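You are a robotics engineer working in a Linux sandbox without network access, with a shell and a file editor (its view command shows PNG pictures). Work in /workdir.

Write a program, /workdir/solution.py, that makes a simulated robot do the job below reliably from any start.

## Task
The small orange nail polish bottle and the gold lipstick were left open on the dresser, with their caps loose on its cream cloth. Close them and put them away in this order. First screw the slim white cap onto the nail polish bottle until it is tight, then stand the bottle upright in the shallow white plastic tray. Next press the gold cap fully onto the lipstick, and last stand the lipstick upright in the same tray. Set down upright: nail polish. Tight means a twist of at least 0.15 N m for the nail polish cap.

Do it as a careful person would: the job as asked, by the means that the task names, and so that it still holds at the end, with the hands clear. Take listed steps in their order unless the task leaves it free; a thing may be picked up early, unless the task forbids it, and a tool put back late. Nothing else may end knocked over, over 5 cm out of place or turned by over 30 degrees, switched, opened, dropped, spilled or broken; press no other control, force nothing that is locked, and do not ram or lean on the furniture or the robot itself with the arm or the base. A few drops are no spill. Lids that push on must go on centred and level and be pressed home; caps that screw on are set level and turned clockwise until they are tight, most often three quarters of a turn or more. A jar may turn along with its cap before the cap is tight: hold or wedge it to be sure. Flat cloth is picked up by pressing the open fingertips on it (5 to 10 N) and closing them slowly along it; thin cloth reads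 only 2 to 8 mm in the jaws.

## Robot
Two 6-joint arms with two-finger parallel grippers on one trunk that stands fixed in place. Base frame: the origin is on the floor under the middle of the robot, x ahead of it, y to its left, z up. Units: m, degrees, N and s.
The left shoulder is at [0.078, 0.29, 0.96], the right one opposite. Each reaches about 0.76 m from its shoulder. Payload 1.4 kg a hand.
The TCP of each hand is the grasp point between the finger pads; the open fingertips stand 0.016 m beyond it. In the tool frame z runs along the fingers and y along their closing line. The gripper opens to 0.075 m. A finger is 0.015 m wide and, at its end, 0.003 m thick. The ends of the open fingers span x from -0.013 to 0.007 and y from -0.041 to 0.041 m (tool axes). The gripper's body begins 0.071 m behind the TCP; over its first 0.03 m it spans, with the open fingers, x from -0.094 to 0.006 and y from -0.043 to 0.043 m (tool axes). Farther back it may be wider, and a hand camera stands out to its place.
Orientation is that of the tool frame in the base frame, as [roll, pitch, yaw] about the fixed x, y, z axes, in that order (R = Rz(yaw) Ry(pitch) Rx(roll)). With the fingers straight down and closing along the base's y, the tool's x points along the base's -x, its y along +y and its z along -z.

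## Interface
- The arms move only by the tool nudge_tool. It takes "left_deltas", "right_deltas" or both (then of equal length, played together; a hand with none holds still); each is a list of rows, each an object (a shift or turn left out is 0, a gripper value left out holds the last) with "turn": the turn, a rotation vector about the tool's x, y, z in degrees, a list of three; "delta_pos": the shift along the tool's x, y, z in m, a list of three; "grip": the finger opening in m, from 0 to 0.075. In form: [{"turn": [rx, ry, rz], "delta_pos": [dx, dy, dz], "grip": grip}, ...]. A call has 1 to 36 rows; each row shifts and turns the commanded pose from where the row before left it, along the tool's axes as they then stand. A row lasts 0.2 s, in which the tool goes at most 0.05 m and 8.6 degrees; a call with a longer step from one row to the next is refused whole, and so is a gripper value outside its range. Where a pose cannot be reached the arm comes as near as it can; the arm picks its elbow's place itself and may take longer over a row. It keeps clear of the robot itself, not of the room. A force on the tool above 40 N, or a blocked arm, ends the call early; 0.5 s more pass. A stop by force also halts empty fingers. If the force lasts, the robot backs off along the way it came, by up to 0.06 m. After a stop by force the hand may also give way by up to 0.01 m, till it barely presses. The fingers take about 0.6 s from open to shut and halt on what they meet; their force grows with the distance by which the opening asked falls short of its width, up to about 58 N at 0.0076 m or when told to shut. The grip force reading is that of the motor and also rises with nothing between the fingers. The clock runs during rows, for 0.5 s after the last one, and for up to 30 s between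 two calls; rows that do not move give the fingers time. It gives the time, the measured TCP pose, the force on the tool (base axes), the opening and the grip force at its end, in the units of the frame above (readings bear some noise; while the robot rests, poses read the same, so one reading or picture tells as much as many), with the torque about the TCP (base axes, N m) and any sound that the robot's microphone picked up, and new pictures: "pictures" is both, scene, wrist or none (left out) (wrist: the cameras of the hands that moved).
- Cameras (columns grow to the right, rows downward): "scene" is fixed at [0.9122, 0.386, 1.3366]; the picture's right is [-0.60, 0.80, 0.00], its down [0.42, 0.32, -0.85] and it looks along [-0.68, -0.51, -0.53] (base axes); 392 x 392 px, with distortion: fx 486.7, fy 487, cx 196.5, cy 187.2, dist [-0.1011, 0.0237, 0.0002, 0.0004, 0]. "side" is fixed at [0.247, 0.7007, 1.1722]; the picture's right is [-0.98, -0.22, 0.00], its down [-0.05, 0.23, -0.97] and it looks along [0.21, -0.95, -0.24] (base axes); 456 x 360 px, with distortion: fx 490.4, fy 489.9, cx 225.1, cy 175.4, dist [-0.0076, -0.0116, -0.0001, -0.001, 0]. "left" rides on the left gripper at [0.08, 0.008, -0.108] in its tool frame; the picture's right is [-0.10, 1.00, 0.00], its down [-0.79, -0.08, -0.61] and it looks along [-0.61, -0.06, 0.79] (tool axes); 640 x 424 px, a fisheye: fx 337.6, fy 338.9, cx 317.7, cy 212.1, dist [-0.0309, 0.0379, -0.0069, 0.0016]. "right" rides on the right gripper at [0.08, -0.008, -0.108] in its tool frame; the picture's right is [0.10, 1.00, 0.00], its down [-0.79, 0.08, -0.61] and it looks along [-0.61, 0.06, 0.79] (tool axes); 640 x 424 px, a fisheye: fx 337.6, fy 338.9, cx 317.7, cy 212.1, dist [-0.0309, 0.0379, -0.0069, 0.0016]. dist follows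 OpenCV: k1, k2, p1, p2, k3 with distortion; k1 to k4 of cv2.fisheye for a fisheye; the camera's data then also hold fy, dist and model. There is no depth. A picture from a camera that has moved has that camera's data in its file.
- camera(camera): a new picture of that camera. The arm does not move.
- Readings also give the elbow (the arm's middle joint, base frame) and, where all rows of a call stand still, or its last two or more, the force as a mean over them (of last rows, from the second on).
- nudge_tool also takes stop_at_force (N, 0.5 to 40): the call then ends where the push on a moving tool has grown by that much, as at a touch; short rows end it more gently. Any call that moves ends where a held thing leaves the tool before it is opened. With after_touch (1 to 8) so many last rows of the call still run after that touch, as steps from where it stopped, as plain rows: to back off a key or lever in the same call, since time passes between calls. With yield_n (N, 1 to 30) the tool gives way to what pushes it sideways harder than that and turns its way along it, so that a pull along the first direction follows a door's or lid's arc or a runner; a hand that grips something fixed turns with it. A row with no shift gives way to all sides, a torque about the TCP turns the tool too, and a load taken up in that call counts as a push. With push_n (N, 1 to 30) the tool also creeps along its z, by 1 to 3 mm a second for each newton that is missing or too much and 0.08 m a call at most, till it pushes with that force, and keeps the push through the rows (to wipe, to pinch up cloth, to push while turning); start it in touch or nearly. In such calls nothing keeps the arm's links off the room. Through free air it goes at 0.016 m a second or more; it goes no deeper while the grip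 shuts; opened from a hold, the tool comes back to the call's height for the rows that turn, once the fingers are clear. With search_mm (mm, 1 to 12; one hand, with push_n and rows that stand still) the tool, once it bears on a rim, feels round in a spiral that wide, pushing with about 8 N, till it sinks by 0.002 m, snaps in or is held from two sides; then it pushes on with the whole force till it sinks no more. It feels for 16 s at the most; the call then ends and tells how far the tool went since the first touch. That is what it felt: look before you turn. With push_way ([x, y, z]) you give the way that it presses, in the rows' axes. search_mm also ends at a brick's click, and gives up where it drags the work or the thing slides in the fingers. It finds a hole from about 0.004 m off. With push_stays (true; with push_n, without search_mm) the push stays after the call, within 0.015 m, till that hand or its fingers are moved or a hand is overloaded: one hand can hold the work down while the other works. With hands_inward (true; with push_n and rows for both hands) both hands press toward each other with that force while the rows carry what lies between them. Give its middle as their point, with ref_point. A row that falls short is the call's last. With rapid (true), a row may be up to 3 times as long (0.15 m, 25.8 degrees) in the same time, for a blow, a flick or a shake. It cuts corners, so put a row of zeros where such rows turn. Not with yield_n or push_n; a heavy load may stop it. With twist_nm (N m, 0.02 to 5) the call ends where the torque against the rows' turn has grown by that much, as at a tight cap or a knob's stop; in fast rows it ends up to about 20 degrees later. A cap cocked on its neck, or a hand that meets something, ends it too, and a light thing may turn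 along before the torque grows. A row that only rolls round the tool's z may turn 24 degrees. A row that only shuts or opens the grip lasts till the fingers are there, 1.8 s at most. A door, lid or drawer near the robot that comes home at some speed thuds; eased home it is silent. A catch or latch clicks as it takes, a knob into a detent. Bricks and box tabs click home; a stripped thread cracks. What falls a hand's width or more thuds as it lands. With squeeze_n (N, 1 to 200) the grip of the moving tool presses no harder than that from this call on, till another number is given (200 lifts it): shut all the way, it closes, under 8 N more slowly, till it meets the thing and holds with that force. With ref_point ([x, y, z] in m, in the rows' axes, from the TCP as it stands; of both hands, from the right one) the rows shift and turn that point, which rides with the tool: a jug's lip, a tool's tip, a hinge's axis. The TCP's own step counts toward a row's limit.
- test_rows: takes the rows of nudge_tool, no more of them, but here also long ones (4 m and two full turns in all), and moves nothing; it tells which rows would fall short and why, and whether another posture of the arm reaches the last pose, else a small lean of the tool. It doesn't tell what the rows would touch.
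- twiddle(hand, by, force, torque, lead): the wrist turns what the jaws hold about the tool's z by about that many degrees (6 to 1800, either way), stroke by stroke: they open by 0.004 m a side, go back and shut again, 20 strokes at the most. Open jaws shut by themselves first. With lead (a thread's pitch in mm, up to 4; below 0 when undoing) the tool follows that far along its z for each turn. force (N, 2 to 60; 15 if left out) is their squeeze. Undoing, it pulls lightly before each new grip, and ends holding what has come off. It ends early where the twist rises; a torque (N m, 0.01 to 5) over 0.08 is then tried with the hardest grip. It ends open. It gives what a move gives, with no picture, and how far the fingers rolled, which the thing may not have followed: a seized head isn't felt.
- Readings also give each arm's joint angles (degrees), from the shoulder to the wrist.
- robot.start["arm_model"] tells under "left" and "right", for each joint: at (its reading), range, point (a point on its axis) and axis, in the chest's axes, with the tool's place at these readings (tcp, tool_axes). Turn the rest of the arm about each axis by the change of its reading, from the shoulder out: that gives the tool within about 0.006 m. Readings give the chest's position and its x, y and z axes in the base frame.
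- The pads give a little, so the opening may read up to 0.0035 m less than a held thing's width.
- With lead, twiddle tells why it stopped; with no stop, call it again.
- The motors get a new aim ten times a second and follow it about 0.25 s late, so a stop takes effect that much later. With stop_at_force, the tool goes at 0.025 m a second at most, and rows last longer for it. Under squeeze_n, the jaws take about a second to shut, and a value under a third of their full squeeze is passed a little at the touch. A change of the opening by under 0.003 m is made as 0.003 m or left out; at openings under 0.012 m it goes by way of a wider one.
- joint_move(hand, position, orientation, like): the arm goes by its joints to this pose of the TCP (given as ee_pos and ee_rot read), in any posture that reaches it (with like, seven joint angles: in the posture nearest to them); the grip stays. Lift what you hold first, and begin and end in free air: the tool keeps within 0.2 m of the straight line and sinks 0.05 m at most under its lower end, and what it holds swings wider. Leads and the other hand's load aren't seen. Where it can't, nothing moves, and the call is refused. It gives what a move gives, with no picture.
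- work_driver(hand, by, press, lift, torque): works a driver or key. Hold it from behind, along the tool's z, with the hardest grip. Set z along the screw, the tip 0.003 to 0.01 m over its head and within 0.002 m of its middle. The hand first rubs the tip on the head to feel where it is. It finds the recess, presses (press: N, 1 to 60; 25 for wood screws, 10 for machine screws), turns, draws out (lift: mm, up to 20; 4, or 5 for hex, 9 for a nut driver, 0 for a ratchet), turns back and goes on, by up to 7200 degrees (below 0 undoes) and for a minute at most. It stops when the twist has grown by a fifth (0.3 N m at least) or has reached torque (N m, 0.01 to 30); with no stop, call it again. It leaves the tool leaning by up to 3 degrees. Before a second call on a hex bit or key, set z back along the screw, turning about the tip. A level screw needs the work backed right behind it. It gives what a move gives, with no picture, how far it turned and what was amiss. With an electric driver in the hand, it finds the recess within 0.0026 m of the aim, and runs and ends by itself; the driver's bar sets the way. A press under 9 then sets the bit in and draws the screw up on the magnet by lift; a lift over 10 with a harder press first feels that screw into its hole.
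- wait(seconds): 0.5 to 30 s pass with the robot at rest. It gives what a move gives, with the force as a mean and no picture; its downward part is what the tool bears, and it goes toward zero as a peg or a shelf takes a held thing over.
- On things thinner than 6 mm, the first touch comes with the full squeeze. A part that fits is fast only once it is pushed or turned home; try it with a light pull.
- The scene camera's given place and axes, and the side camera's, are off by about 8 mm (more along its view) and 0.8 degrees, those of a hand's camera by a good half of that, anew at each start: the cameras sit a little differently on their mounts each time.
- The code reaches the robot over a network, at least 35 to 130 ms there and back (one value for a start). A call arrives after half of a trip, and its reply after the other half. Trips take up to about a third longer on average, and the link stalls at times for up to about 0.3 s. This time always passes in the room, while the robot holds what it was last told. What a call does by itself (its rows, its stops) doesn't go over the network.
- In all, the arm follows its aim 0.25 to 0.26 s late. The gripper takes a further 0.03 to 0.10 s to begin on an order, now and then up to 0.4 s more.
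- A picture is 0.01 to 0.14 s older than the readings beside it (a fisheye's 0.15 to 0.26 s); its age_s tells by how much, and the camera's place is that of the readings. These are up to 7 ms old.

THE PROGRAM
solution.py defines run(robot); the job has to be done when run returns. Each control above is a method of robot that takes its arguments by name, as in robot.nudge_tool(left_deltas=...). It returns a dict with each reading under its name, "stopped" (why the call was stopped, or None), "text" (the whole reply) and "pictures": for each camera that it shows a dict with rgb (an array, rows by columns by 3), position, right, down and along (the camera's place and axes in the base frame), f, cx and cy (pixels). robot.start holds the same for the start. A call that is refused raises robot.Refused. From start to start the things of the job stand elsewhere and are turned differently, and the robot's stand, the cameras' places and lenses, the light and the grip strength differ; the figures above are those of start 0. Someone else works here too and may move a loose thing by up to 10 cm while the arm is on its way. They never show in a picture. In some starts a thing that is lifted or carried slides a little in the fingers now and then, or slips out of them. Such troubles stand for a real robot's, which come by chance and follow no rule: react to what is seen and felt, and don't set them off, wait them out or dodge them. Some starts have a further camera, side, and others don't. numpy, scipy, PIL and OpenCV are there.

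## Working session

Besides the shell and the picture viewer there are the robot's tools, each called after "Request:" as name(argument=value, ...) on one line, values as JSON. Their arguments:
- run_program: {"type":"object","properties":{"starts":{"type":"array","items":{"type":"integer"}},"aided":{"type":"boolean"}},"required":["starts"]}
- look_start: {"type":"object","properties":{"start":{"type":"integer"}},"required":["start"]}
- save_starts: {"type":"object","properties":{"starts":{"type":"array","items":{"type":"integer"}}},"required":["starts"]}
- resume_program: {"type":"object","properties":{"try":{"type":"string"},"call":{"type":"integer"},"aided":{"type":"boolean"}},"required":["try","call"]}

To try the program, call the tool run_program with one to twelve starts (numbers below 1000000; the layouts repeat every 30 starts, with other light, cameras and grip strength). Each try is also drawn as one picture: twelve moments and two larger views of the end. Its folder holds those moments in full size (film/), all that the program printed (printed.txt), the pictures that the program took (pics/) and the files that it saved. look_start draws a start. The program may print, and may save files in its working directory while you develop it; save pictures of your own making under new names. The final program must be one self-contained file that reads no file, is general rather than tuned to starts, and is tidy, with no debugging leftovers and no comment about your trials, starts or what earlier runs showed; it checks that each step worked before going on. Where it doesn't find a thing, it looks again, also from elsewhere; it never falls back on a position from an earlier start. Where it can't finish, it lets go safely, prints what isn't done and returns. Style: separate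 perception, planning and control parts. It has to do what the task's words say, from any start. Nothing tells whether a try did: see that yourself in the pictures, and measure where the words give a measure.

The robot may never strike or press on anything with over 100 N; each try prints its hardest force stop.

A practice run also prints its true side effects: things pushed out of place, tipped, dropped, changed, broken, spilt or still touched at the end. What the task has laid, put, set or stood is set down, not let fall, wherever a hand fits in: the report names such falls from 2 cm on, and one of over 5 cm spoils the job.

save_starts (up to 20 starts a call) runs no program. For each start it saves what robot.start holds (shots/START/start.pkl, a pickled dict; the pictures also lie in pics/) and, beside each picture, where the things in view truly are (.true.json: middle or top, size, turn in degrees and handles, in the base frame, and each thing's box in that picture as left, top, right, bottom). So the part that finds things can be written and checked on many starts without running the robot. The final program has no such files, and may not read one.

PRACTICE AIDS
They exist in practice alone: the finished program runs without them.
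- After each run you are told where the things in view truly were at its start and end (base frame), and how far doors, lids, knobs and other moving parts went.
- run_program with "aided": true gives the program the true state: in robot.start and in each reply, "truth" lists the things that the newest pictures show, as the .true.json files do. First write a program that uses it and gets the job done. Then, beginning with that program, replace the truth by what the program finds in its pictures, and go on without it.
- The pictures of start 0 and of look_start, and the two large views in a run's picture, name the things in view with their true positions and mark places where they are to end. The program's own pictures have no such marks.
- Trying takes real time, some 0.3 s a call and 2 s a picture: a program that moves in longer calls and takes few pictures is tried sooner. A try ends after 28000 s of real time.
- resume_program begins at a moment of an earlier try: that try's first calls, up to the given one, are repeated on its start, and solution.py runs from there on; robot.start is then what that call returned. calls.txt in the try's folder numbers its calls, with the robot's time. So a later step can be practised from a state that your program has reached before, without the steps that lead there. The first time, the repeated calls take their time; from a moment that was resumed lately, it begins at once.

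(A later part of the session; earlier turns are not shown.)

```bash
cd /workdir && cat src/4_planning.py
```

```text
# =============================================================================
# Planning: room, routes and poses
# =============================================================================

# Balls (x, y, z, radius) round the wrist, the camera and its bar, in the tool frame.
HAND_BALLS = np.array([(-44, 0, z, 33) for z in range(-110, -260, -15)] + [(88, y, -118, 19) for y in (-9, 9)]
                      + [(x, 0, -118, 8) for x in range(0, 80, 8)]) * MM
# The upper front edge of the beam that the arms stand on, from an arm's foot.
TRUNK_EDGE = np.array([0.09, 0, -0.08])


def filled(corners):
    """Points all over a convex body, as balls of no size."""
    shares = np.linspace(0, 1, 13)[:, None, None, None]
    points = (corners[:, None] * shares + corners * (1 - shares)).reshape(-1, 3)
    points = np.r_[corners, points[np.unique(np.round(points / (8 * MM)), axis=0, return_index=True)[1]]]
    return np.c_[points, np.zeros(len(points))]


def hand_balls(opening):
    return np.vstack([HAND_BALLS] + [filled(corners) for corners in hand_corners(pose(), opening)])


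def placed_balls(tool, balls, base):
    """A hand's balls at a pose, and one for the wrist motor, which faces away from the arm's base."""
    wrist = place(tool, [-0.044, 0, -0.185])
    motor = wrist + 0.058 * unit(np.cross(tool[:3, 2], np.cross(UP, wrist - base)))
    return np.vstack([motor, place(tool, balls[:, :3])]), np.r_[0.035, balls[:, 3]]


def outside(*excesses):
    """Signed distance from a box, given by how much points exceed it in square directions."""
    return np.linalg.norm(np.maximum(excesses, 0), axis=0) + np.minimum(np.max(excesses, axis=0), 0)


def backed(tool, distance):
    return tool @ pose([0, 0, -distance])


def hand_azimuth(tool):
    return azimuth_of(np.cross(tool[:3, 1], UP))


def down_the_axis(thing, height, azimuth):
    """The tool's pose with its fingers along a thing's axis, from above."""
    return pose(place(thing, UP * height), axes_along(thing[:3, 2]) @ hand_axes(azimuth, 0))


def held_upright(tool, thing, foot, azimuth):
    """Where a tool has to be, facing azimuth, for the thing that it holds to stand on foot."""
    tool = turned(tool, turn_between(thing[:3, 2], UP), thing[:3, 3])
    return shifted(turned(tool, UP * (azimuth - hand_azimuth(tool)), thing[:3, 3]), foot - thing[:3, 3])


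class Room:
    """What one hand, with its load, can reach and has to keep clear of.

    work names the things that the hand may touch. other_tool is the pose that
    the other hand will have, if not its present one; alone leaves that hand out.
    """

    # The ornaments stand at the back of the dresser. The hands keep to a front
    # strip of this depth, and to a bay round each thing that is farther back.
    STRIP = 0.175

    def __init__(self, tracker, side, opening=None, work=(), other_tool=None, alone=False):
        self.tracker, self.side, self.poses = tracker, side, tracker.poses()
        self.base, other = tracker.arms[side].base, OTHER[side]
        self.balls = self.loaded_hand(side, opening)
        self.frames = {name: inverse(self.poses[name]) for name in tracker.things
                       if name not in (*work, *tracker.load(side), *tracker.load(other))}
        points, self.other_radii = placed_balls(self.poses[other] if other_tool is None else other_tool,
                                                self.loaded_hand(other), tracker.arms[other].base)
        self.other_points = None if alone else KDTree(points)
        self.places = [self.poses[name][:3, 3] for name in tracker.solids]

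    def loaded_hand(self, side, opening=None):
        back = inverse(self.poses[side])
        return np.vstack([hand_balls(opening or self.tracker.openings[side])] + [
            filled(place(back @ self.poses[name], SOLIDS[name].corners())) for name in self.tracker.load(side)])

    def inset(self, name):
        """How far a thing is behind the dresser's front edge."""
        return place(self.frames[FRONT], self.poses[name][:3, 3])[0]

    def gaps(self, tool):
        """For each obstacle, the hand's distance from it in units of the wanted distance."""
        points, radii = placed_balls(tool, self.balls, self.base)
        for name, frame in self.frames.items():
            local = place(frame, points)
            x, y, z = local.T
            if name == FRONT:
                yield (outside(-x - 6 * MM, z) - radii).min() / (8 * MM)
                bays = [inset + 0.045 - np.maximum(np.abs(y - along) - 0.06, 0)
                        for inset, along, _ in place(frame, self.places)]
                yield (np.maximum(self.STRIP, np.max(bays, axis=0)) - x - radii).min() / (25 * MM)
            elif name == TRAY:
                yield (outside(np.abs(Tray.beyond_wall(local)) - 2 * MM, z - Tray.HEIGHT) - radii).min() / (24 * MM)
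            else:
                solid = SOLIDS[name]
                yield (outside(np.hypot(x, y) - solid.radius, z - solid.height, -z) - radii).min() / (18 * MM)
        yield (outside(*(points - self.base - TRUNK_EDGE).T[::2]) - radii).min() / (20 * MM)
        if self.other_points is not None:
            distances, nearest = self.other_points.query(points[::2])
            yield (distances - radii[::2] - self.other_radii[nearest] - 15 * MM).min() / (35 * MM)

    def crowding(self, tool):
        """0 with room all round, 1 or more where the hand would touch something."""
        return sum(max(0, 1 - gap) ** 2 for gap in self.gaps(tool))

    def reaches(self, *tools):
        near = self.tracker.joints[self.side]
        return all(self.tracker.joints_for(self.side, tool, near, 4 * DEG)[1] < 0.3 * MM for tool in tools)

    def effort(self, *tools):
        """The worst crowding at some poses; infinite if one is out of reach."""
        return max(map(self.crowding, tools)) if self.reaches(*tools) else np.inf

    def best(self, options, purpose, further_cost=lambda tool: 0):
        """Of some (cost, tool pose, poses on its way), the tool pose with the least cost in all."""
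        least, choice = np.inf, None
        for cost, *tools in sorted(options, key=lambda option: option[0]):
            if cost < least:
                cost += self.crowding(tools[0])
            if cost < least:
                cost += self.effort(*tools)
            if cost < least:
                cost += further_cost(tools[0])
            if cost < least:
                least, choice = cost, tools[0]
        if choice is None:
            raise Trouble(f"the {self.side} hand finds no way to {purpose}")
        return choice

    def route(self, goal):
        """The corners of a way to goal, lifted or drawn to the front as far as it takes to keep clear."""
        def cost(corners):
            tools = [start] + [tool for a, b in zip([start] + corners, corners) for tool in line(a, b, 0.015, 6 * DEG)]
            steps = [np.linalg.norm(difference(a, b) * [1, 1, 1, 0.1, 0.1, 0.1]) for a, b in zip(tools, tools[1:])]
            return 0.02 * len(corners) + sum(step * (1 + 40 * self.crowding(tool)) for step, tool in zip(steps, tools))

        start, routes = self.poses[self.side], [[goal]]
        for rise in (0, 0.025, 0.05, 0.09):
            top = max(start[2, 3], goal[2, 3]) + rise
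            for back in (0, 0.05):
                corners = [shifted(end, UP * (top - end[2, 3]) - heading(hand_azimuth(end)) * back) for end in (start, goal)]
                if self.reaches(*corners):
                    routes += [corners + [goal], [corners[0], goal], [corners[1], goal]]
        return min(routes, key=cost)


class Planner(Room):
    """Chooses one hand's poses for the steps of the job."""

    TURNS = np.array([0, -12, 12, -24, 24, -36, 36, -50, 50]) * DEG
    STAND_OFF = 0.05

    def outward(self, point):
        """The azimuth from the shoulder to a point."""
        return azimuth_of(point - self.base)

    @property
    def inward(self):
        """The azimuth from the dresser's front to its back."""
        return azimuth_of(self.poses[FRONT][:3, 0])

    def overlooks(self):
        """Poses from which the left camera overlooks the space in front of the robot."""
        return [pose(self.base * [1, 1, 0] + heading(bearing * DEG) * radius + UP * height,
                     hand_axes(azimuth * DEG, pitch * DEG))
                for radius, bearing, height, azimuth, pitch in [
                    (0.47, -25, 0.99, -30, 27), (0.47, -12, 0.95, -25, 35), (0.47, -38, 0.97, -50, 25),
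                    (0.48, -30, 0.95, -20, 35), (0.52, -5, 0.96, -45, 40), (0.42, -25, 0.98, -35, 15)]]

    def watch(self, point, azimuth, distance, height, pitch):
        """A pose about so far from a point and above it, with a free view of it."""
        def things_in_the_way(tool):
            eye = place(tool, self.tracker.mounts[self.side][:3, 3])
            return sum(SOLIDS.get(name, Tray).hides(place(frame, [point]), place(frame, eye))[0]
                       for name, frame in self.frames.items()
                       if name != FRONT and np.linalg.norm(place(frame, point)[:2]) > 0.02)

        options = [(0.5 * abs(turn) + 3 * (farther + higher),
                    pose(point - heading(azimuth + turn) * (distance + farther) + UP * (height + higher),
                         hand_axes(azimuth + turn, pitch)))
                   for turn in self.TURNS for farther in (0, 0.015, 0.03, 0.05, 0.08) for higher in (0, 0.02, 0.04, 0.07)]
        return self.best(options, "look on", things_in_the_way)

    def grasp(self, name, height, pitch, then_to=None):
        """A pose that takes a standing thing at this height, and that can go on to the point then_to."""
        def going_on(tool):
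            axes = rotation(UP * (self.outward(then_to) - hand_azimuth(tool))) @ tool[:3, :3]
            return 0 if self.reaches(pose(then_to, axes)) else np.inf

        point, options = place(self.poses[name], UP * height), []
        then_to = point if then_to is None else then_to
        for turn in self.TURNS:
            for more in np.arange(-min(20 * DEG, pitch), 70 * DEG - pitch, 4 * DEG):
                tool = pose(point, hand_axes(self.outward(point) + turn, pitch + more))
                options.append((0.5 * (abs(turn) + abs(more)), tool, backed(tool, self.STAND_OFF), shifted(tool, UP * 0.03)))
        return self.best(options, f"take the {name}", going_on)

    def bring(self, name, feet, rise=0.03):
        """A pose in which the held thing stands upright on one of the (cost, point) feet."""
        options = []
        for cost, foot in feet:
            for turn in self.TURNS:
                tool = held_upright(self.poses[self.side], self.poses[name], foot, self.outward(foot) + turn)
                options.append((cost + 0.5 * abs(turn), shifted(tool, UP * 0.01), tool, shifted(tool, UP * rise)))
        return shifted(self.best(options, f"bring the {name} to its place"), -UP * 0.01)

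    def level_grasp(self):
        """A pose that holds the bottle low and from the side, which leaves its cap to the other hand."""
        options = []
        for turn in self.TURNS * 0.6:
            azimuth = self.inward - 15 * DEG + turn
            tool = backed(pose(place(self.poses[BOTTLE], UP * 0.014), hand_axes(azimuth, 85 * DEG)), 0.007)
            options.append((0.5 * abs(turn), tool, backed(tool, self.STAND_OFF)))
        return self.best(options, "hold the bottle")

    def screwing_pose(self):
        """Where to hold the bottle, near the front edge, so that the other hand has room to turn the cap."""
        def turning(tool):
            return 3 * other.effort(*(down_the_axis(tool @ seat, height, hand_azimuth(tool) + roll * DEG)
                                      for height, roll in ((0.06, 90), (0.025, 60), (0.025, 30), (0.025, 0))))

        other = Planner(self.tracker, OTHER[self.side], 0.03, alone=True)
        seat, options = inverse(self.poses[self.side]) @ self.poses[WHITE_CAP], []
        middle = place(self.frames[FRONT], self.poses[TRAY][:3, 3])[1]
        for along in np.arange(-0.04, 0.11, 0.02):
            for inset in (0.06, 0.05, 0.04):
                foot = place(self.poses[FRONT], [inset, middle + along, Tray.HEIGHT + 0.024])
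                lean = np.cross(heading(other.outward(foot)), UP)
                for turn in self.TURNS[:5]:
                    tool = held_upright(self.poses[self.side], self.poses[BOTTLE], foot, self.inward - 12 * DEG + turn)
                    options += [(3 * abs(along) - 20 * inset + 0.5 * abs(turn) + 2 * tilt,
                                 turned(tool, lean * tilt, foot), backed(tool, self.STAND_OFF))
                                for tilt in np.array([0, 8, 16, 24]) * DEG]
        return self.best(options, "offer the cap", turning)

    def tray_feet(self, name):
        """(cost, point) places on the tray's floor: the bottle goes to the right end, the lipstick to the left."""
        tray = self.poses[TRAY]
        end = np.sign(tray[1, 0]) * (1 if name == LIPSTICK else -1)
        return [(10 * np.hypot(along - 0.035, across), place(tray, [end * along, across, Tray.FLOOR]))
                for along in (0.05, 0.035, 0.02, 0, -0.02, -0.035, -0.05) for across in (-0.015, 0, 0.015)]

    def cloth_feet(self, inset):
        """(cost, point) places on the cloth beside the tray, about so far from the front edge and near the shoulder."""
        feet = [place(self.poses[FRONT], [inset + deeper, along, 0])
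                for along in np.arange(-0.2, 0.2, 0.02) for deeper in (0, 0.015)]
        return [(5 * np.linalg.norm(foot - self.base), np.r_[foot[:2], self.tracker.table_height]) for foot in feet
                if Tray.beyond_wall(place(self.frames[TRAY], foot)) > 0.06 and foot[1] > self.poses[TRAY][1, 3]
                and all(np.linalg.norm(place(self.frames[name], foot)) > 0.07 for name in SOLIDS if name in self.frames)]
```

```bash
cd /workdir && cat src/5_control.py
```

```text
# =============================================================================
# Control: moving soft, sticky joints to true poses
# =============================================================================

class Friction:
    """Learns how far each joint trails its command: a sag, plus a slack against the way it goes."""

    def __init__(self):
        self.lag = np.c_[np.zeros(6), [0.2, 0.8, 0.5, 0.35, 0.3, 0.2]] * DEG
        self.doubt = np.tile(np.diag([0.2, 0.12]) ** 2, (6, 1, 1)) * DEG ** 2

    def lead(self, way):
        return self.lag[:, 0] + self.lag[:, 1] * way

    def learn(self, way, shortfall, travel):
        self.doubt[:, 0, 0] += (0.04 * DEG) ** 2 + (0.01 * travel) ** 2
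        self.doubt[:, 1, 1] += (0.02 * DEG) ** 2
        noise = np.array([0.06, 0.12, 0.2, 0.2, 0.08, 0.06]) * DEG
        for j in np.flatnonzero(way):
            row = np.array([1, way[j]])
            gain = self.doubt[j] @ row / (row @ self.doubt[j] @ row + noise[j] ** 2)
            self.lag[j] += gain * np.clip(shortfall[j], -3 * noise[j], 3 * noise[j])
            self.doubt[j] -= np.outer(gain, row @ self.doubt[j])


class Hand:
    """One arm. Its joints stick, so the command leads each one by what its friction takes."""

    OPEN = 0.075
    STIFFNESS = np.array([80, 73, 73, 10, 10, 10])  # N m per radian
    MOST_LEAD = 18 * DEG

    def __init__(self, robot, tracker, side):
        self.robot, self.tracker, self.side, self.arm = robot, tracker, side, tracker.arms[side]
        self.aim, self.friction = read_pose(robot.start, side), Friction()
        self.reply, self.home, self.snapped = robot.start, self.aim, False

    @property
    def pose(self):
        return self.tracker[self.side]

    @property
    def joints(self):
        return self.tracker.joints[self.side]

    @property
    def opening(self):
        return self.tracker.openings[self.side]

    def call(self, control, **arguments):
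        self.reply = getattr(self.robot, control)(**arguments)
        self.tracker.read(self.reply)
        self.snapped |= any(sound in str(self.reply.get("heard")) for sound in ("snap", "click"))
        return self.reply

    def send(self, aims, grip=None, **options):
        """Command the tool along these poses (as the robot reads them), one row each."""
        rows = []
        for aim in aims:
            for step in line(self.aim, aim, 45 * MM, 8 * DEG):
                change = inverse(self.aim) @ step
                shift, turn = np.round(change[:3, 3], 4), np.round(rotation_vector(change[:3, :3]) / DEG, 1)
                rows.append({"delta_pos": shift.tolist(), "turn": turn.tolist()})
                self.aim = self.aim @ offset(np.r_[shift, turn * DEG])
        if grip is not None:
            rows[0]["grip"] = float(grip)
        for first in range(0, len(rows), 36):
            if self.call("nudge_tool", **{self.side + "_deltas": rows[first:first + 36]}, **options)["stopped"]:
                self.aim = read_pose(self.reply, self.side)
                raise Trouble(self.reply["stopped"])

    def relax(self):
        """Let the command start anew from where the arm is."""
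        position, angles, joints = (self.reply[self.side + key] for key in ("_ee_pos", "_ee_rot", "_joint angles"))
        self.aim = read_pose(self.reply, self.side)
        self.call("joint_move", hand=self.side, position=list(position), orientation=list(angles), like=list(joints))

    def follow(self, path, learn=True):
        """Take the joints along a list of readings."""
        path, way, aims = np.array([self.joints] + list(path)), np.zeros(6), []
        for k in range(len(path) - 1):
            ahead = path[min(k + 3, len(path) - 1)] - path[k]
            way = np.where(np.abs(ahead) > 0.03 * DEG, np.sign(ahead), way)
            aims += [q + self.friction.lead(way) for q in path[k + (k > 0):k + 2]]
        self.send([self.arm.forward(q) for q in aims + aims[-1:]])
        if np.abs(path[-1] - self.joints).max() > 3 * DEG:
            self.relax()
            raise Trouble(f"the {self.side} arm is held back")
        if learn:
            self.friction.learn(way, path[-1] - self.joints, np.abs(path[-1] - path[0]).max())

    def joint_path(self, poses):
        path = [self.joints]
        for goal in poses:
            q, miss = self.tracker.joints_for(self.side, goal, path[-1])
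            if miss > 1 * MM:
                raise Trouble(f"the {self.side} hand cannot reach {np.round(goal[:3, 3], 3)}")
            path.append(q)
        return path[1:]

    def slide(self, goal, step=10 * MM):
        """Move the tool straight to a true pose."""
        self.follow(self.joint_path(line(self.pose, goal, step, step / (4 * MM) * DEG)))

    def settle(self, goal, step=10 * MM, within=0.7 * MM, tries=3):
        """Move straight to a true pose and work off what is left."""
        for _ in range(tries):
            self.slide(goal, step)
            left = difference(self.pose, goal)
            if np.linalg.norm(left[:3]) < within and np.linalg.norm(left[3:]) < within / (1 * MM) * DEG:
                break

    def sink(self, goal, fall, lift_first=True):
        """Go down evenly by fall, ending at goal. The same stroke repeats within some tenths of a millimetre."""
        heights = np.linspace(fall, 0, int(fall / MM) + 1)
        path = self.joint_path([shifted(goal, UP * h) for h in heights])
        run = (path[-1] - path[0]) / fall
        way = np.where(np.abs(run) > 0.02 * DEG / MM, np.sign(run), 0)
        aims = [path[0] + self.friction.lead(-way)] * (2 * lift_first)
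        aims += [q + self.friction.lead(way) for q in path + path[-1:]]
        self.send([self.arm.forward(q) for q in aims])

    def travel(self, corners):
        """Move briskly from corner to corner, starting and ending each leg gently."""
        path = [self.joints]
        for a, b in zip([self.pose] + corners, corners):
            count = len(line(a, b, 22 * MM, 4.5 * DEG)) + 1
            for share in 0.5 - 0.5 * np.cos(np.pi * np.arange(1, count + 1) / count):
                path.append(self.tracker.joints_for(self.side, between(a, b, share), path[-1])[0])
        self.follow(path[1:])

    def lift(self, rise):
        self.travel([shifted(self.pose, UP * rise)])

    def grip(self, opening, squeeze=200):
        self.send([self.aim], grip=opening, squeeze_n=squeeze)
        return self.opening

    def roll(self, start, first, last):
        """Roll about the z axis of the pose start, from one angle to another."""
        angles = np.linspace(first, last, int(abs(last - first) / (6 * DEG)) + 2)[1:]
        self.follow(self.joint_path([start @ pose(axes=rotation(UP * angle)) for angle in angles]), learn=False)

    def press(self, goal, most):
        """Press straight down at goal, harder and harder, until something snaps or the force is most (N).

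        The joints are springs, so a force comes from leading each by its share of it.
        """
        def bear(forces):
            self.send([self.arm.forward(q + give * force) for force in [*forces, forces[-1]]])
            return forces[-1]

        q = self.joint_path([goal])[0]
        give = self.arm.jacobian(q)[2] / -self.STIFFNESS
        most, force = min(most, self.MOST_LEAD / np.abs(give).max()), 0
        while force < most and not self.snapped:
            force = bear(np.minimum(force + np.arange(1, 4), most))
        bear(np.linspace(force, 0, int(force / 1.5) + 1))
```

```bash
cd /workdir && cat src/6_job.py; cat dev.py x.py; cat ed.py
```

```text
# =============================================================================
# The job
# =============================================================================

class Skills:
    """Looking for things, taking them and setting them down, each checked by eye."""

    def __init__(self, robot):
        self.tracker = Tracker(robot.start)
        self.eyes = Eyes(robot, self.tracker)
        self.right, self.left = self.hands = [Hand(robot, self.tracker, side) for side in (RIGHT, LEFT)]
        self.lost = set()

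    def plan(self, hand, **options):
        return Planner(self.tracker, hand.side, **options)

    def with_cap(self, name):
        return [name] + self.tracker.load(name)

    def holder(self, name):
        return next((hand for hand in self.hands if name in self.tracker.load(hand.side)), None)

    def go(self, hand, goal):
        hand.travel(self.plan(hand).route(goal))
        for name in self.tracker.load(hand.side)[:1]:
            self.tracker.allow_slide(name)

    def rest(self, hand):
        if np.linalg.norm(difference(hand.pose, hand.home)[:3]) > 0.03:
            self.go(hand, hand.home)

    def survey(self):
        """Find all things, the tray and the dresser's front edge, and learn the errors of both arms."""
        eyes, tracker = self.eyes, self.tracker
        for count, goal in enumerate(self.plan(self.left).overlooks() * 2, 1):
            self.go(self.left, goal)
            eyes.look(LEFT)
            eyes.find_missed()
            if count >= 4 and tracker.solids:
                if TRAY not in tracker.things:
                    eyes.find_tray(4)
                if FRONT not in tracker.things:
                    eyes.find_front()
            missing = [name for name in (*SOLIDS, TRAY, FRONT) if name not in tracker.things]
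            if not missing:
                planner, point = self.plan(self.right), tracker[BOTTLE][:3, 3]
                self.go(self.right, planner.watch(point, planner.outward(point), 0.19, 0.17, 20 * DEG))
                eyes.look(RIGHT)
                return
        raise Trouble("cannot find the " + " and the ".join(missing))

    def locate(self, name):
        """Look for a thing, if it was not where it was last expected."""
        eyes = self.eyes
        if name not in self.lost:
            return
        eyes.views, eyes.missed[name] = [], 2
        self.rest(self.right)
        for goal in self.plan(self.left).overlooks():
            self.go(self.left, goal)
            eyes.look(LEFT)
            eyes.find_missed()
            if not eyes.missed[name]:
                return self.lost.discard(name)
        raise Trouble(f"cannot find the {name}")

    def sees(self, name, *hands):
        """Whether these hands' cameras show a thing, or the cap on it, where it is expected."""
        return bool({seen for hand in hands for seen in self.eyes.look(hand.side)} & set(self.with_cap(name)))

    def confirm(self, name, *hands):
        if not self.sees(name, *hands):
            self.tracker.loosen(name, spread(4, 4, 1, 1, 1, 0) * (self.tracker.carrier(name) not in SOLIDS))
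            if not self.sees(name, *hands):
                self.lost.add(name)
                raise Trouble(f"the {name} is not where it was")

    def take(self, hand, name, tool, opening, squeeze, watcher=None):
        """Close in on a standing thing by eye and grip it; tool is the planned pose."""
        tracker, watcher = self.tracker, watcher or hand
        grasp = inverse(tracker[name]) @ tool
        hand.grip(opening)
        self.go(hand, shifted(backed(tool, Planner.STAND_OFF), UP * 0.015))
        for distance, step in ((0.03, 10 * MM), (0, 5 * MM)):
            self.confirm(name, watcher)
            hand.settle(backed(tracker[name] @ grasp, distance), step, 1 * MM, 2)
        self.eyes.look(watcher.side)
        if np.linalg.norm(difference(hand.pose, tracker[name] @ grasp)[:3]) > 1.2 * MM:
            hand.settle(tracker[name] @ grasp, 5 * MM, 1 * MM)
        self.shut(hand, name, squeeze)
        tracker.pinch(name, hand.side)
        self.eyes.look(watcher.side)

    def shut(self, hand, name, squeeze):
        if not -7 * MM < hand.grip(0, squeeze) - 2 * SOLIDS[name].radius < 4 * MM:
            raise Trouble(f"the fingers missed the {name}")

    def pick(self, hand, name, height, pitch, squeeze, then_to=None):
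        self.locate(name)
        opening = 2 * SOLIDS[name].radius + 0.022
        tool = self.plan(hand, opening=opening, work=self.with_cap(name)).grasp(name, height, pitch, then_to)
        self.take(hand, name, tool, opening, squeeze)
        hand.lift(0.02)

    def release(self, hand):
        """Open the fingers and draw them back."""
        hand.grip(min(hand.opening + 0.022, Hand.OPEN))
        hand.travel([shifted(backed(hand.pose, 0.04), UP * 0.005)])

    def set_down(self, hand, name, feet):
        """Stand the held thing on the best of the (cost, point) feet, and let go when it is felt to stand."""
        tracker = self.tracker
        tool = self.plan(hand).bring(name, feet)
        foot, azimuth = (tool @ inverse(hand.pose) @ tracker[name])[:3, 3], hand_azimuth(tool)
        self.go(hand, shifted(tool, UP * 0.03))
        self.confirm(name, hand, *(other for other in self.hands if other is not hand))
        hand.settle(held_upright(hand.pose, tracker[name], foot + UP * 0.012, azimuth), 5 * MM, 1.5 * MM, 2)
        goal = hand.pose
        for fall in (0.015, 0.004, 0.004, 0.004):
            goal = shifted(goal, -UP * fall)
            hand.sink(goal, fall, lift_first=False)
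            if hand.pose[2, 3] - goal[2, 3] > 3 * MM:
                break
        else:
            raise Trouble(f"the {name} finds nothing to stand on")
        tracker.seat(name, TABLE, foot[2] - tracker.table_height, spread(2, 2, 0, 0, 0, 0))
        tracker.loosen(name, spread(0, 0, 1.5, 0, 0, 0))
        self.release(hand)
        self.confirm(name, hand)


class Fitting:
    """Lowers the cap in the left hand onto a narrow neck while both cameras watch.

    The arm is coarser than the fit, but a stroke repeats well. So each stroke is
    rehearsed just above the neck and trimmed, and only then carried through.
    """

    # Aims (forward, left) round the neck's middle in mm, against the cameras' own errors.
    AIMS = [(-0.2, 0), (-0.6, 0), (-1, 0), (0.4, 0), (-0.3, 0.5), (-0.3, -0.5), (-1.4, 0), (0.9, 0),
            (-0.9, 0.5), (-0.9, -0.5), (0.3, 0.5), (0.3, -0.5), (-1.9, 0), (1.4, 0)]

    def __init__(self, skills, cap, base, rim):
        """Bring the cap over its base, whose rim is at this height, with the right camera looking on."""
        self.skills, self.eyes, self.tracker, self.hand = skills, skills.eyes, skills.tracker, skills.left
        self.cap, self.base, self.rim, self.trim, self.goal = cap, base, rim, np.zeros(3), None
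        skills.locate(base)
        foot = self.tracker[base][:3, 3]
        above = foot + UP * (SOLIDS[base].height + 0.025)
        tool = skills.plan(self.hand, work=[base], alone=True).bring(cap, [(0, above)], -0.025)
        self.azimuth = hand_azimuth(tool)
        skills.go(skills.right, skills.plan(skills.right, other_tool=shifted(tool, -UP * 0.03)).watch(
            foot + UP * rim, self.azimuth + 75 * DEG, 0.1, 0.04, 48 * DEG))
        skills.confirm(base, skills.right)
        self.backdrops = {RIGHT: self.eyes.views[-1], LEFT: None}
        skills.go(self.hand, tool)
        self.look()

    @property
    def gap(self):
        """From the base's foot to the cap's mouth."""
        poses = self.tracker.poses()
        return poses[self.cap][:3, 3] - poses[self.base][:3, 3]

    def look(self):
        """Follow the cap and its base with both cameras; tell whether the bottle's neck is bare."""
        unseen, bare = {self.base, self.cap}, False
        for side, backdrop in self.backdrops.items():
            unseen -= set(self.eyes.look(side, (self.base, self.cap), backdrop))
            bare |= self.base == BOTTLE and self.eyes.shows_neck()
        if unseen:
            self.skills.lost |= unseen - {self.cap}
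            raise Trouble(f"the {unseen.pop()} is not where it was")
        return bare

    def rehearse(self, gap, stroke, within):
        for count in range(7):
            foot = self.tracker[self.base][:3, 3] + gap + self.trim
            self.goal = held_upright(self.hand.pose, self.tracker[self.cap], foot, self.azimuth)
            self.hand.sink(self.goal, stroke)
            if not count:
                self.look()
            miss = self.gap - gap
            self.trim -= max(0.9 / (count + 1), 0.35) * np.clip(miss, -3 * MM, 3 * MM)
            if np.linalg.norm(miss[:2]) < within and abs(miss[2]) < 1.5 * MM:
                break

    def lower(self, height):
        """Carry the last stroke on until the cap's mouth would be at this height."""
        fall = self.gap[2] - height
        self.goal = shifted(self.goal, -UP * fall)
        self.hand.sink(self.goal, fall, lift_first=False)

    def enter(self, stroke):
        """Get the cap's mouth past the rim."""
        for aim in self.AIMS:
            self.rehearse(rotation(UP * self.azimuth) @ [*aim, 2.5] * MM + UP * self.rim, stroke, 0.55 * MM)
            self.lower(self.rim - 4.5 * MM)
            self.tracker.loosen(self.base, spread(1, 1, 0.1, 1, 1, 0))
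            if not self.look() and self.gap[2] < self.rim - 2 * MM:
                return
            self.tracker.seat(self.base, TABLE, 0, spread(0.5, 0.5, 0, 0, 0, 0))
            self.tracker.loosen(self.cap, spread(1, 1, 1.5, 0, 0, 0))
        raise Trouble(f"the {self.cap} does not go onto the {self.base}")


class Job(Skills):
    """The steps of the job, in their order."""

    CAP_SET_ON = 0.0394
    SLEEVE_RIM, CAP_RESTING, CAP_SNAPPED = 0.0495, 0.0275, 0.0263
    # The task's 0.15 N m, plus the wrist's own friction and a margin for the readings' errors.
    TIGHT = 0.15 + 0.06 + 0.07

    def __init__(self, robot):
        super().__init__(robot)
        self.steps = [("find the things", self.survey),
                      ("set the white cap on the nail polish", self.cap_bottle),
                      ("screw the white cap tight", self.screw),
                      ("stand the nail polish in the tray", self.stow_bottle),
                      ("set the gold cap on the lipstick", self.cap_lipstick),
                      ("press the gold cap home", self.press),
                      ("stand the lipstick in the tray", self.stow_lipstick)]

    def cap_bottle(self):
        tracker = self.tracker
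        if not self.holder(WHITE_CAP):
            self.pick(self.left, WHITE_CAP, 0.026, 42 * DEG, 30, place(tracker[BOTTLE], UP * 0.1))
        Fitting(self, WHITE_CAP, BOTTLE, SOLIDS[BOTTLE].height).enter(12 * MM)
        tracker.seat(BOTTLE, TABLE, 0, spread(1, 1, 0, 0, 0, 0))
        tracker.put(WHITE_CAP, BOTTLE, shifted(tracker[BOTTLE], UP * self.CAP_SET_ON), spread(0.1, 0.1, 1, 0.3, 0.3, 0.1))
        self.release(self.left)
        self.confirm(WHITE_CAP, *self.hands)

    def twist(self, readings):
        """The twist (N m) that the right hand puts on the cap, as a mean of so many readings."""
        replies = [self.right.reply] + [self.right.call("wait", seconds=0.5) for _ in range(readings - 1)]
        return np.mean([reply["right_torque"] for reply in replies], axis=0) @ self.tracker[BOTTLE][:3, 2]

    def quarter_turn(self):
        """Turn the gripped cap clockwise, in shorter steps as it gets stiff; tell whether it is tight."""
        right, start, angle, twist = self.right, self.right.pose, 0, self.TIGHT
        while angle < 85 * DEG:
            step = 7.5 * DEG if twist > 0.5 * self.TIGHT or angle > 80 * DEG else 15 * DEG
            right.roll(start, angle, angle + step)
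            angle, twist = angle + step, self.twist(1)
            if twist > 0.8 * self.TIGHT and self.twist(5) > self.TIGHT:
                return True
        right.grip(0.03)
        right.roll(start, angle, 0)
        return False

    def screw(self):
        """Hold the bottle in the left hand and turn the cap with the right."""
        tracker, left, right = self.tracker, self.left, self.right
        if not self.holder(BOTTLE):
            self.locate(BOTTLE)
            tool = self.plan(left, opening=0.047, work=(BOTTLE, WHITE_CAP), alone=True).level_grasp()
            self.go(right, self.plan(right, other_tool=shifted(tool, UP * 0.05)).watch(
                place(tracker[BOTTLE], UP * 0.035), hand_azimuth(tool) + 100 * DEG, 0.12, 0.07, 45 * DEG))
            self.take(left, BOTTLE, tool, 0.047, 55, watcher=right)
            left.lift(0.02)
        tool = self.plan(left, alone=True).screwing_pose()
        azimuth = hand_azimuth(tool) + 90 * DEG
        right.grip(0.03)
        self.go(right, pose(tool[:3, 3] + UP * 0.14 - heading(azimuth) * 0.06, hand_axes(azimuth, 20 * DEG)))
        self.go(left, tool)
        self.confirm(BOTTLE, left, right)
        height = np.clip(0.007 + place(inverse(tracker[BOTTLE]), left.pose[:3, 3])[2], 0.025, 0.038)
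        right.settle(down_the_axis(tracker[WHITE_CAP], 0.057, azimuth), within=1.5 * MM, tries=2)
        for _ in range(10):
            self.confirm(BOTTLE, left, right)
            right.settle(down_the_axis(tracker[WHITE_CAP], height, azimuth), 5 * MM, 1 * MM)
            self.shut(right, WHITE_CAP, 45)
            tracker.loosen(WHITE_CAP, spread(0, 0, 1, 0, 0, 0))
            tracker.loosen(BOTTLE, spread(1, 1, 1, 2, 2, 0))
            if self.quarter_turn():
                return
        raise Trouble("the white cap does not get tight")

    def stow(self, name, hand, watcher):
        """Stand the held thing in the tray, which the other hand's camera looks for anew."""
        for turn in np.array([0, 25, -25]) * DEG:
            middle = self.tracker[TRAY][:3, 3]
            tool = self.plan(hand, alone=True).bring(name, self.plan(hand).tray_feet(name))
            planner = self.plan(watcher, other_tool=shifted(tool, UP * 0.03))
            self.go(watcher, planner.watch(middle + UP * Tray.HEIGHT, planner.outward(middle) + turn, 0.13, 0.12, 30 * DEG))
            self.eyes.look(watcher.side)
            if self.eyes.find_tray(1 + (turn != 0)):
                return self.set_down(hand, name, self.plan(hand).tray_feet(name))
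        raise Trouble("cannot find the tray")

    def stow_bottle(self):
        tracker, left, right = self.tracker, self.left, self.right
        if self.holder(BOTTLE) is left:
            right.grip(0.03)
            right.slide(backed(right.pose, 0.035))
            bottle = tracker[BOTTLE]
            left.settle(held_upright(left.pose, bottle, bottle[:3, 3], hand_azimuth(left.pose)), within=2 * MM, tries=1)
            tool = self.plan(right, opening=0.036, alone=True).grasp(WHITE_CAP, 0.022, 0, place(tracker[TRAY], UP * 0.07))
            grasp = inverse(tracker[BOTTLE]) @ tool
            right.settle(backed(tool, 0.035), within=2 * MM, tries=1)
            self.confirm(BOTTLE, left, right)
            right.settle(tracker[BOTTLE] @ grasp, 5 * MM, 1 * MM)
            self.shut(right, WHITE_CAP, 35)
            tracker.hand_over(BOTTLE, RIGHT, spread(1.5, 1.5, 1, 2, 2, 0.1))
            self.release(left)
            self.confirm(BOTTLE, right, left)
        left.grip(Hand.OPEN)
        self.stow(BOTTLE, right, left)

    def cap_lipstick(self):
        tracker = self.tracker
        self.right.grip(Hand.OPEN)
        if not self.holder(GOLD_CAP):
            self.pick(self.left, GOLD_CAP, 0.034, 40 * DEG, 50, place(tracker[LIPSTICK], UP * 0.135))
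        fitting = Fitting(self, GOLD_CAP, LIPSTICK, self.SLEEVE_RIM)
        fitting.rehearse(UP * (SOLIDS[LIPSTICK].height + 3 * MM), 8 * MM, 0.8 * MM)
        fitting.lower(self.SLEEVE_RIM + 7 * MM)
        fitting.enter(6 * MM)
        fitting.lower(self.CAP_RESTING - 2 * MM)
        fitting.look()
        if fitting.gap[2] > self.CAP_RESTING + 4 * MM:
            raise Trouble("the gold cap sticks on the sleeve")

    def press_cap(self):
        aside = (self.tracker[LIPSTICK] - self.tracker[GOLD_CAP])[:3, 3] * [1, 1, 0]
        self.left.press(shifted(self.left.pose, aside), 35)

    def draw_near(self):
        """Slide the lipstick by its cap toward the arm and take the cap from above, for a firmer press."""
        tracker, left = self.tracker, self.left
        planner = self.plan(left, work=[LIPSTICK])
        tool = planner.bring(GOLD_CAP, [(cost, foot + UP * (self.CAP_RESTING + 4 * MM))
                                        for cost, foot in planner.cloth_feet(0.08)])
        left.lift(4 * MM)
        left.slide(tool, 3 * MM)
        tracker.put(LIPSTICK, TABLE, pose([*tracker[GOLD_CAP][:2, 3], tracker.table_height]), spread(2, 2, 0.3, 2, 2, 0.1))
        self.confirm(LIPSTICK, left)
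        fall = tracker[GOLD_CAP][2, 3] - tracker.table_height - self.CAP_RESTING + 1 * MM
        left.sink(shifted(left.pose, -UP * fall), fall, lift_first=False)
        left.grip(0.04)
        tracker.seat(LIPSTICK, TABLE, 0, spread(1, 1, 0, 0, 0, 0))
        tracker.put(GOLD_CAP, LIPSTICK, shifted(tracker[LIPSTICK], UP * self.CAP_RESTING), spread(0.3, 0.3, 0.5, 1, 1, 0.1))
        planner = self.plan(left, work=[LIPSTICK, GOLD_CAP])
        self.take(left, GOLD_CAP, planner.grasp(GOLD_CAP, 0.032, 28 * DEG, place(tracker[TRAY], UP * 0.1)), 0.04, 55)

    def press(self):
        tracker, left = self.tracker, self.left
        self.rest(self.right)
        self.press_cap()
        if not left.snapped:
            self.draw_near()
            self.press_cap()
        if not left.snapped:
            raise Trouble("the gold cap does not snap on")
        cap, lipstick = tracker[GOLD_CAP], tracker[GOLD_CAP] @ pose(-UP * self.CAP_SNAPPED)
        tracker.put(LIPSTICK, LEFT, lipstick, spread(1.5, 1.5, 1.5, 2, 2, 0.1))
        tracker.put(GOLD_CAP, LIPSTICK, cap, spread(0.1, 0.1, 0.5, 0.1, 0.1, 0.1))
        left.lift(0.02)

    def stow_lipstick(self):
        self.stow(LIPSTICK, self.left, self.right)

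    def regroup(self):
        """After a mishap: see what the hands still hold and get them clear."""
        for hand in self.hands:
            if hand.opening < 0.006:
                for name in self.tracker.load(hand.side)[:1]:
                    self.tracker.seat(name, TABLE, 0, spread(2, 2, 0, 0, 0, 0))
                    self.lost.add(name)
            if self.tracker.load(hand.side):
                hand.lift(0.03)
            elif hand.pose[2, 3] < self.tracker.table_height + 0.1:
                self.release(hand)

    def run(self):
        troubles = 0
        while self.steps and troubles < 3:
            try:
                self.steps[0][1]()
                self.steps.pop(0)
                troubles = 0
            except Trouble as trouble:
                print(f"Trying to {self.steps[0][0]}: {trouble}")
                troubles += 1
                self.regroup()
        for hand in self.hands:
            self.rest(hand)
        print("Not done: " + "; ".join(words for words, _ in self.steps) if self.steps else "Done.")


def run(robot):
    Job(robot).run()




# ---------------------------------------------------------------- dev harness
import pickle, os, time, traceback, copy, sys
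np.set_printoptions(precision=2, suppress=True, linewidth=200)
TN = {BOTTLE: 'nail polish', WHITE_CAP: 'nail polish cap', LIPSTICK: 'lipstick', GOLD_CAP: 'lipstick cap'}
SN = {BOTTLE: 'B', WHITE_CAP: 'W', LIPSTICK: 'L', GOLD_CAP: 'G'}
def log(*a):
    with open('trace.txt', 'a') as f: print(f'[{R.n}]', *a, file=f)
class Logged:
    def __init__(s, robot):
        s.r = robot; s.start = robot.start; s.Refused = robot.Refused; s.log = []; s.truth = {}; s.n = 0; s.note(None, {}, robot.start)
    def note(s, name, kw, o):
        for t in o.get('truth') or []: s.truth[t['name'] + ('_top' if 'top' in t else '')] = dict(t, n=s.n)
        e = dict(o); e['pictures'] = {k: {a: b for a, b in p.items() if a != 'rgb'} for k, p in (o.get('pictures') or {}).items()}
        s.log.append((s.n, name, kw, e))
        if s.n and (o.get('heard') or o.get('stopped')): log('!!', o.get('heard'), o.get('stopped'))
    def __getattr__(s, name):
        if name.startswith('__') or name == 'r': raise AttributeError(name)
        f = getattr(s.r, name)
        def g(**kw):
            s.n += 1; o = f(**kw); s.note(name, kw, o); return o
        return g
    def __getstate__(s): return {k: v for k, v in s.__dict__.items() if k not in ('r', 'Refused', 'start')}
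    def __setstate__(s, d): s.__dict__.update(d)
    def save(s): pickle.dump(s.log, open('log.pkl', 'wb'))
class _P(pickle.Pickler):
    def persistent_id(s, o):
        if isinstance(o, type) and globals().get(o.__name__) is o and o.__module__ == __name__: return o.__name__
class _U(pickle.Unpickler):
    def persistent_load(s, n): return globals()[n]
def checkpoint(job):
    v, job.eyes.views = job.eyes.views, []
    _P(open(f'ck_{R.n}.pkl', 'wb'), 2).dump((R, job)); job.eyes.views = v
def P(p): return '(%.0f %.0f %.0f az%.0f p%.0f)' % (*(p[:3, 3] * 1e3), hand_azimuth(p) / DEG, np.degrees(np.arccos(-p[2, 2])))
def tell(h, tag='', goal=None):
    o = h.reply; s = h.side
    e = '' if goal is None else 'err %s' % (difference(goal, h.pose)[:3] * 1e3).round(1)
    log(f"{s[0]} {tag} t{o['t']} {P(h.pose)} {e} F{o[s+'_ft_force']} w{o[s+'_width']}")
def wrap(cls, name, after=None, before=None):
    f = getattr(cls, name, None) if isinstance(cls, type) else cls.get(name)
    if f is None: return
    def g(*a, **k):
        if before: before(*a, **k)
        r = f(*a, **k)
        try:
            if after: after(r, *a, **k)
        except Exception as e: log('hook', name, repr(e))
        return r
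    g.__name__ = name
    setattr(cls, name, g) if isinstance(cls, type) else cls.__setitem__(name, g)
def _things(m, T, view, names):
    Q = T.poses(); out = []
    for n in names:
        t = R.truth.get(TN[n]); c = place(Q[n], UP * SOLIDS[n].height / 2)
        out.append(SN[n] + ('(-)' if n not in m else '(%.2f) %s/%.0f' % (m[n], ' '.join('%.0f' % x for x in c * 1e3), np.degrees(np.arccos(min(1, Q[n][2, 2])))) + ('' if t is None or t['n'] != R.n else ' d%s/%s' % (','.join('%.0f' % x for x in (c - t['centre']) * 1e3), t['tilt']))))
    log('   see', view.side[0], '; '.join(out))
wrap(Tracker, 'follow', _things)
wrap(Tracker, 'view', before=lambda T, side, p: R.log[-1][3].__setitem__('tracker', {k: copy.deepcopy(v) for k, v in T.__dict__.items() if k != 'arms'}))
wrap(Hand, 'settle', lambda r, h, g, *a, **k: tell(h, 'settle', g))
wrap(Hand, 'grip', lambda r, h, *a, **k: tell(h, 'grip'))
wrap(Hand, 'press', lambda r, h, *a, **k: log('press', r, 'Fz', [e[3]['left_ft_force'][2] for e in R.log[-4:]]))
wrap(Hand, 'sink', lambda r, h, g, fall, lift_first=True: lift_first or tell(h, 'sink', g))
wrap(Skills, 'go', lambda r, j, h, g: tell(h, 'go', g))
wrap(Room, 'best', lambda r, room, o, purpose, *a: log('   plan', room.side[0], purpose, P(r), 'crowd %.2f' % room.crowding(r), np.array(list(room.gaps(r))).round(1)))
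def _route(r, room, goal):
    ps = [room.poses[room.side]] + r
    g = np.array([list(room.gaps(between(a, b, s))) for a, b in zip(ps, ps[1:]) for s in np.linspace(0.1, 0.9, 7)])
    if g.size and g.min() < 0.6: log('   route', len(r), g.min(axis=0).round(1), [SN.get(n, n[:4]) for n in room.frames])
wrap(Room, 'route', _route)
wrap(globals(), 'search', lambda r, v, name, *a: log('   search', SN[name], len(v), '%.2f' % r[1], None if r[0] is None else r[0][:3, 3] * 1e3))
def _tray(r, v, *a):
    t = R.truth.get('pod tray'); log('   tray', len(v), '%.2f' % r[1], None if r[0] is None else (r[0][:3, 3] * 1e3).round(), t and (t['centre'], t['n']))
wrap(globals(), 'find_tray', _tray)
wrap(globals(), 'find_hem', lambda r, v, *a: log('   hem %.2f' % r[1], azimuth_of(r[0][:3, 0]) / DEG))
_gap = lambda f: (rotation(-UP * f.azimuth) @ f.gap * 1e3).round(2)
wrap(Fitting, 'rehearse', lambda r, f, gap, *a: log('rehearsed', SN[f.cap], (rotation(-UP * f.azimuth) @ gap * 1e3).round(1), _gap(f), 'trim', (f.trim * 1e3).round(1)))
wrap(Fitting, 'lower', lambda r, f, h: log('lowered', SN[f.cap], _gap(f)))
wrap(Fitting, 'look', lambda r, f: log('   gap', _gap(f))  or r and log('   bare'))
wrap(Job, 'twist', lambda r, j, n: log('twist', n, '%.2f %.2f' % (r, -j.tracker[BOTTLE][:3, 2] @ j.right.reply['left_torque']), j.right.opening))
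def _step(name):
    def f(j, *a, **k):
        log('==', name, 'cpu %.0f' % time.process_time()); checkpoint(j); R.save()
        if name == 'regroup' and STOP_AT_TROUBLE: R.camera(camera=LEFT); R.camera(camera=RIGHT); raise SystemError('stop at trouble')
    return f
for _n in ('survey', 'cap_bottle', 'screw', 'stow_bottle', 'cap_lipstick', 'press', 'stow_lipstick', 'regroup'): wrap(Job, _n, before=_step(_n))
STOP_AT_TROUBLE = False
RESUME = None
def run(robot):
    global R
    if RESUME:
        R, job = _U(open('/workdir/runs/' + RESUME, 'rb')).load(); R.r = robot; R.Refused = robot.Refused; R.start = robot.start
    else:
        R = Logged(robot); job = Job(R)
    try: job.run()
    except SystemError: pass
    except Exception: print(traceback.format_exc()[-500:])
    R.save(); print('calls', R.n, 'cpu %.0f' % time.process_time())
STOP_AT_TROUBLE=True
def sub(p,a,b,n=1):
    p={'g':'src/0_geometry.py','i':'src/1_images.py','t':'src/2_tracker.py','f':'src/3_finding.py','p':'src/4_planning.py','c':'src/5_control.py','j':'src/6_job.py'}.get(p,p)
    s=open(p).read(); assert s.count(a)>=1,(p,a); assert n==0 or s.count(a)==1,('many',a); open(p,'w').write(s.replace(a,b))
def span(p,a,b,new):
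    p={'g':'src/0_geometry.py','i':'src/1_images.py','t':'src/2_tracker.py','f':'src/3_finding.py','p':'src/4_planning.py','c':'src/5_control.py','j':'src/6_job.py'}.get(p,p)
    s=open(p).read(); i=s.index(a); j=s.index(b,i+1) if b else len(s); open(p,'w').write(s[:i]+new+s[j:])
```

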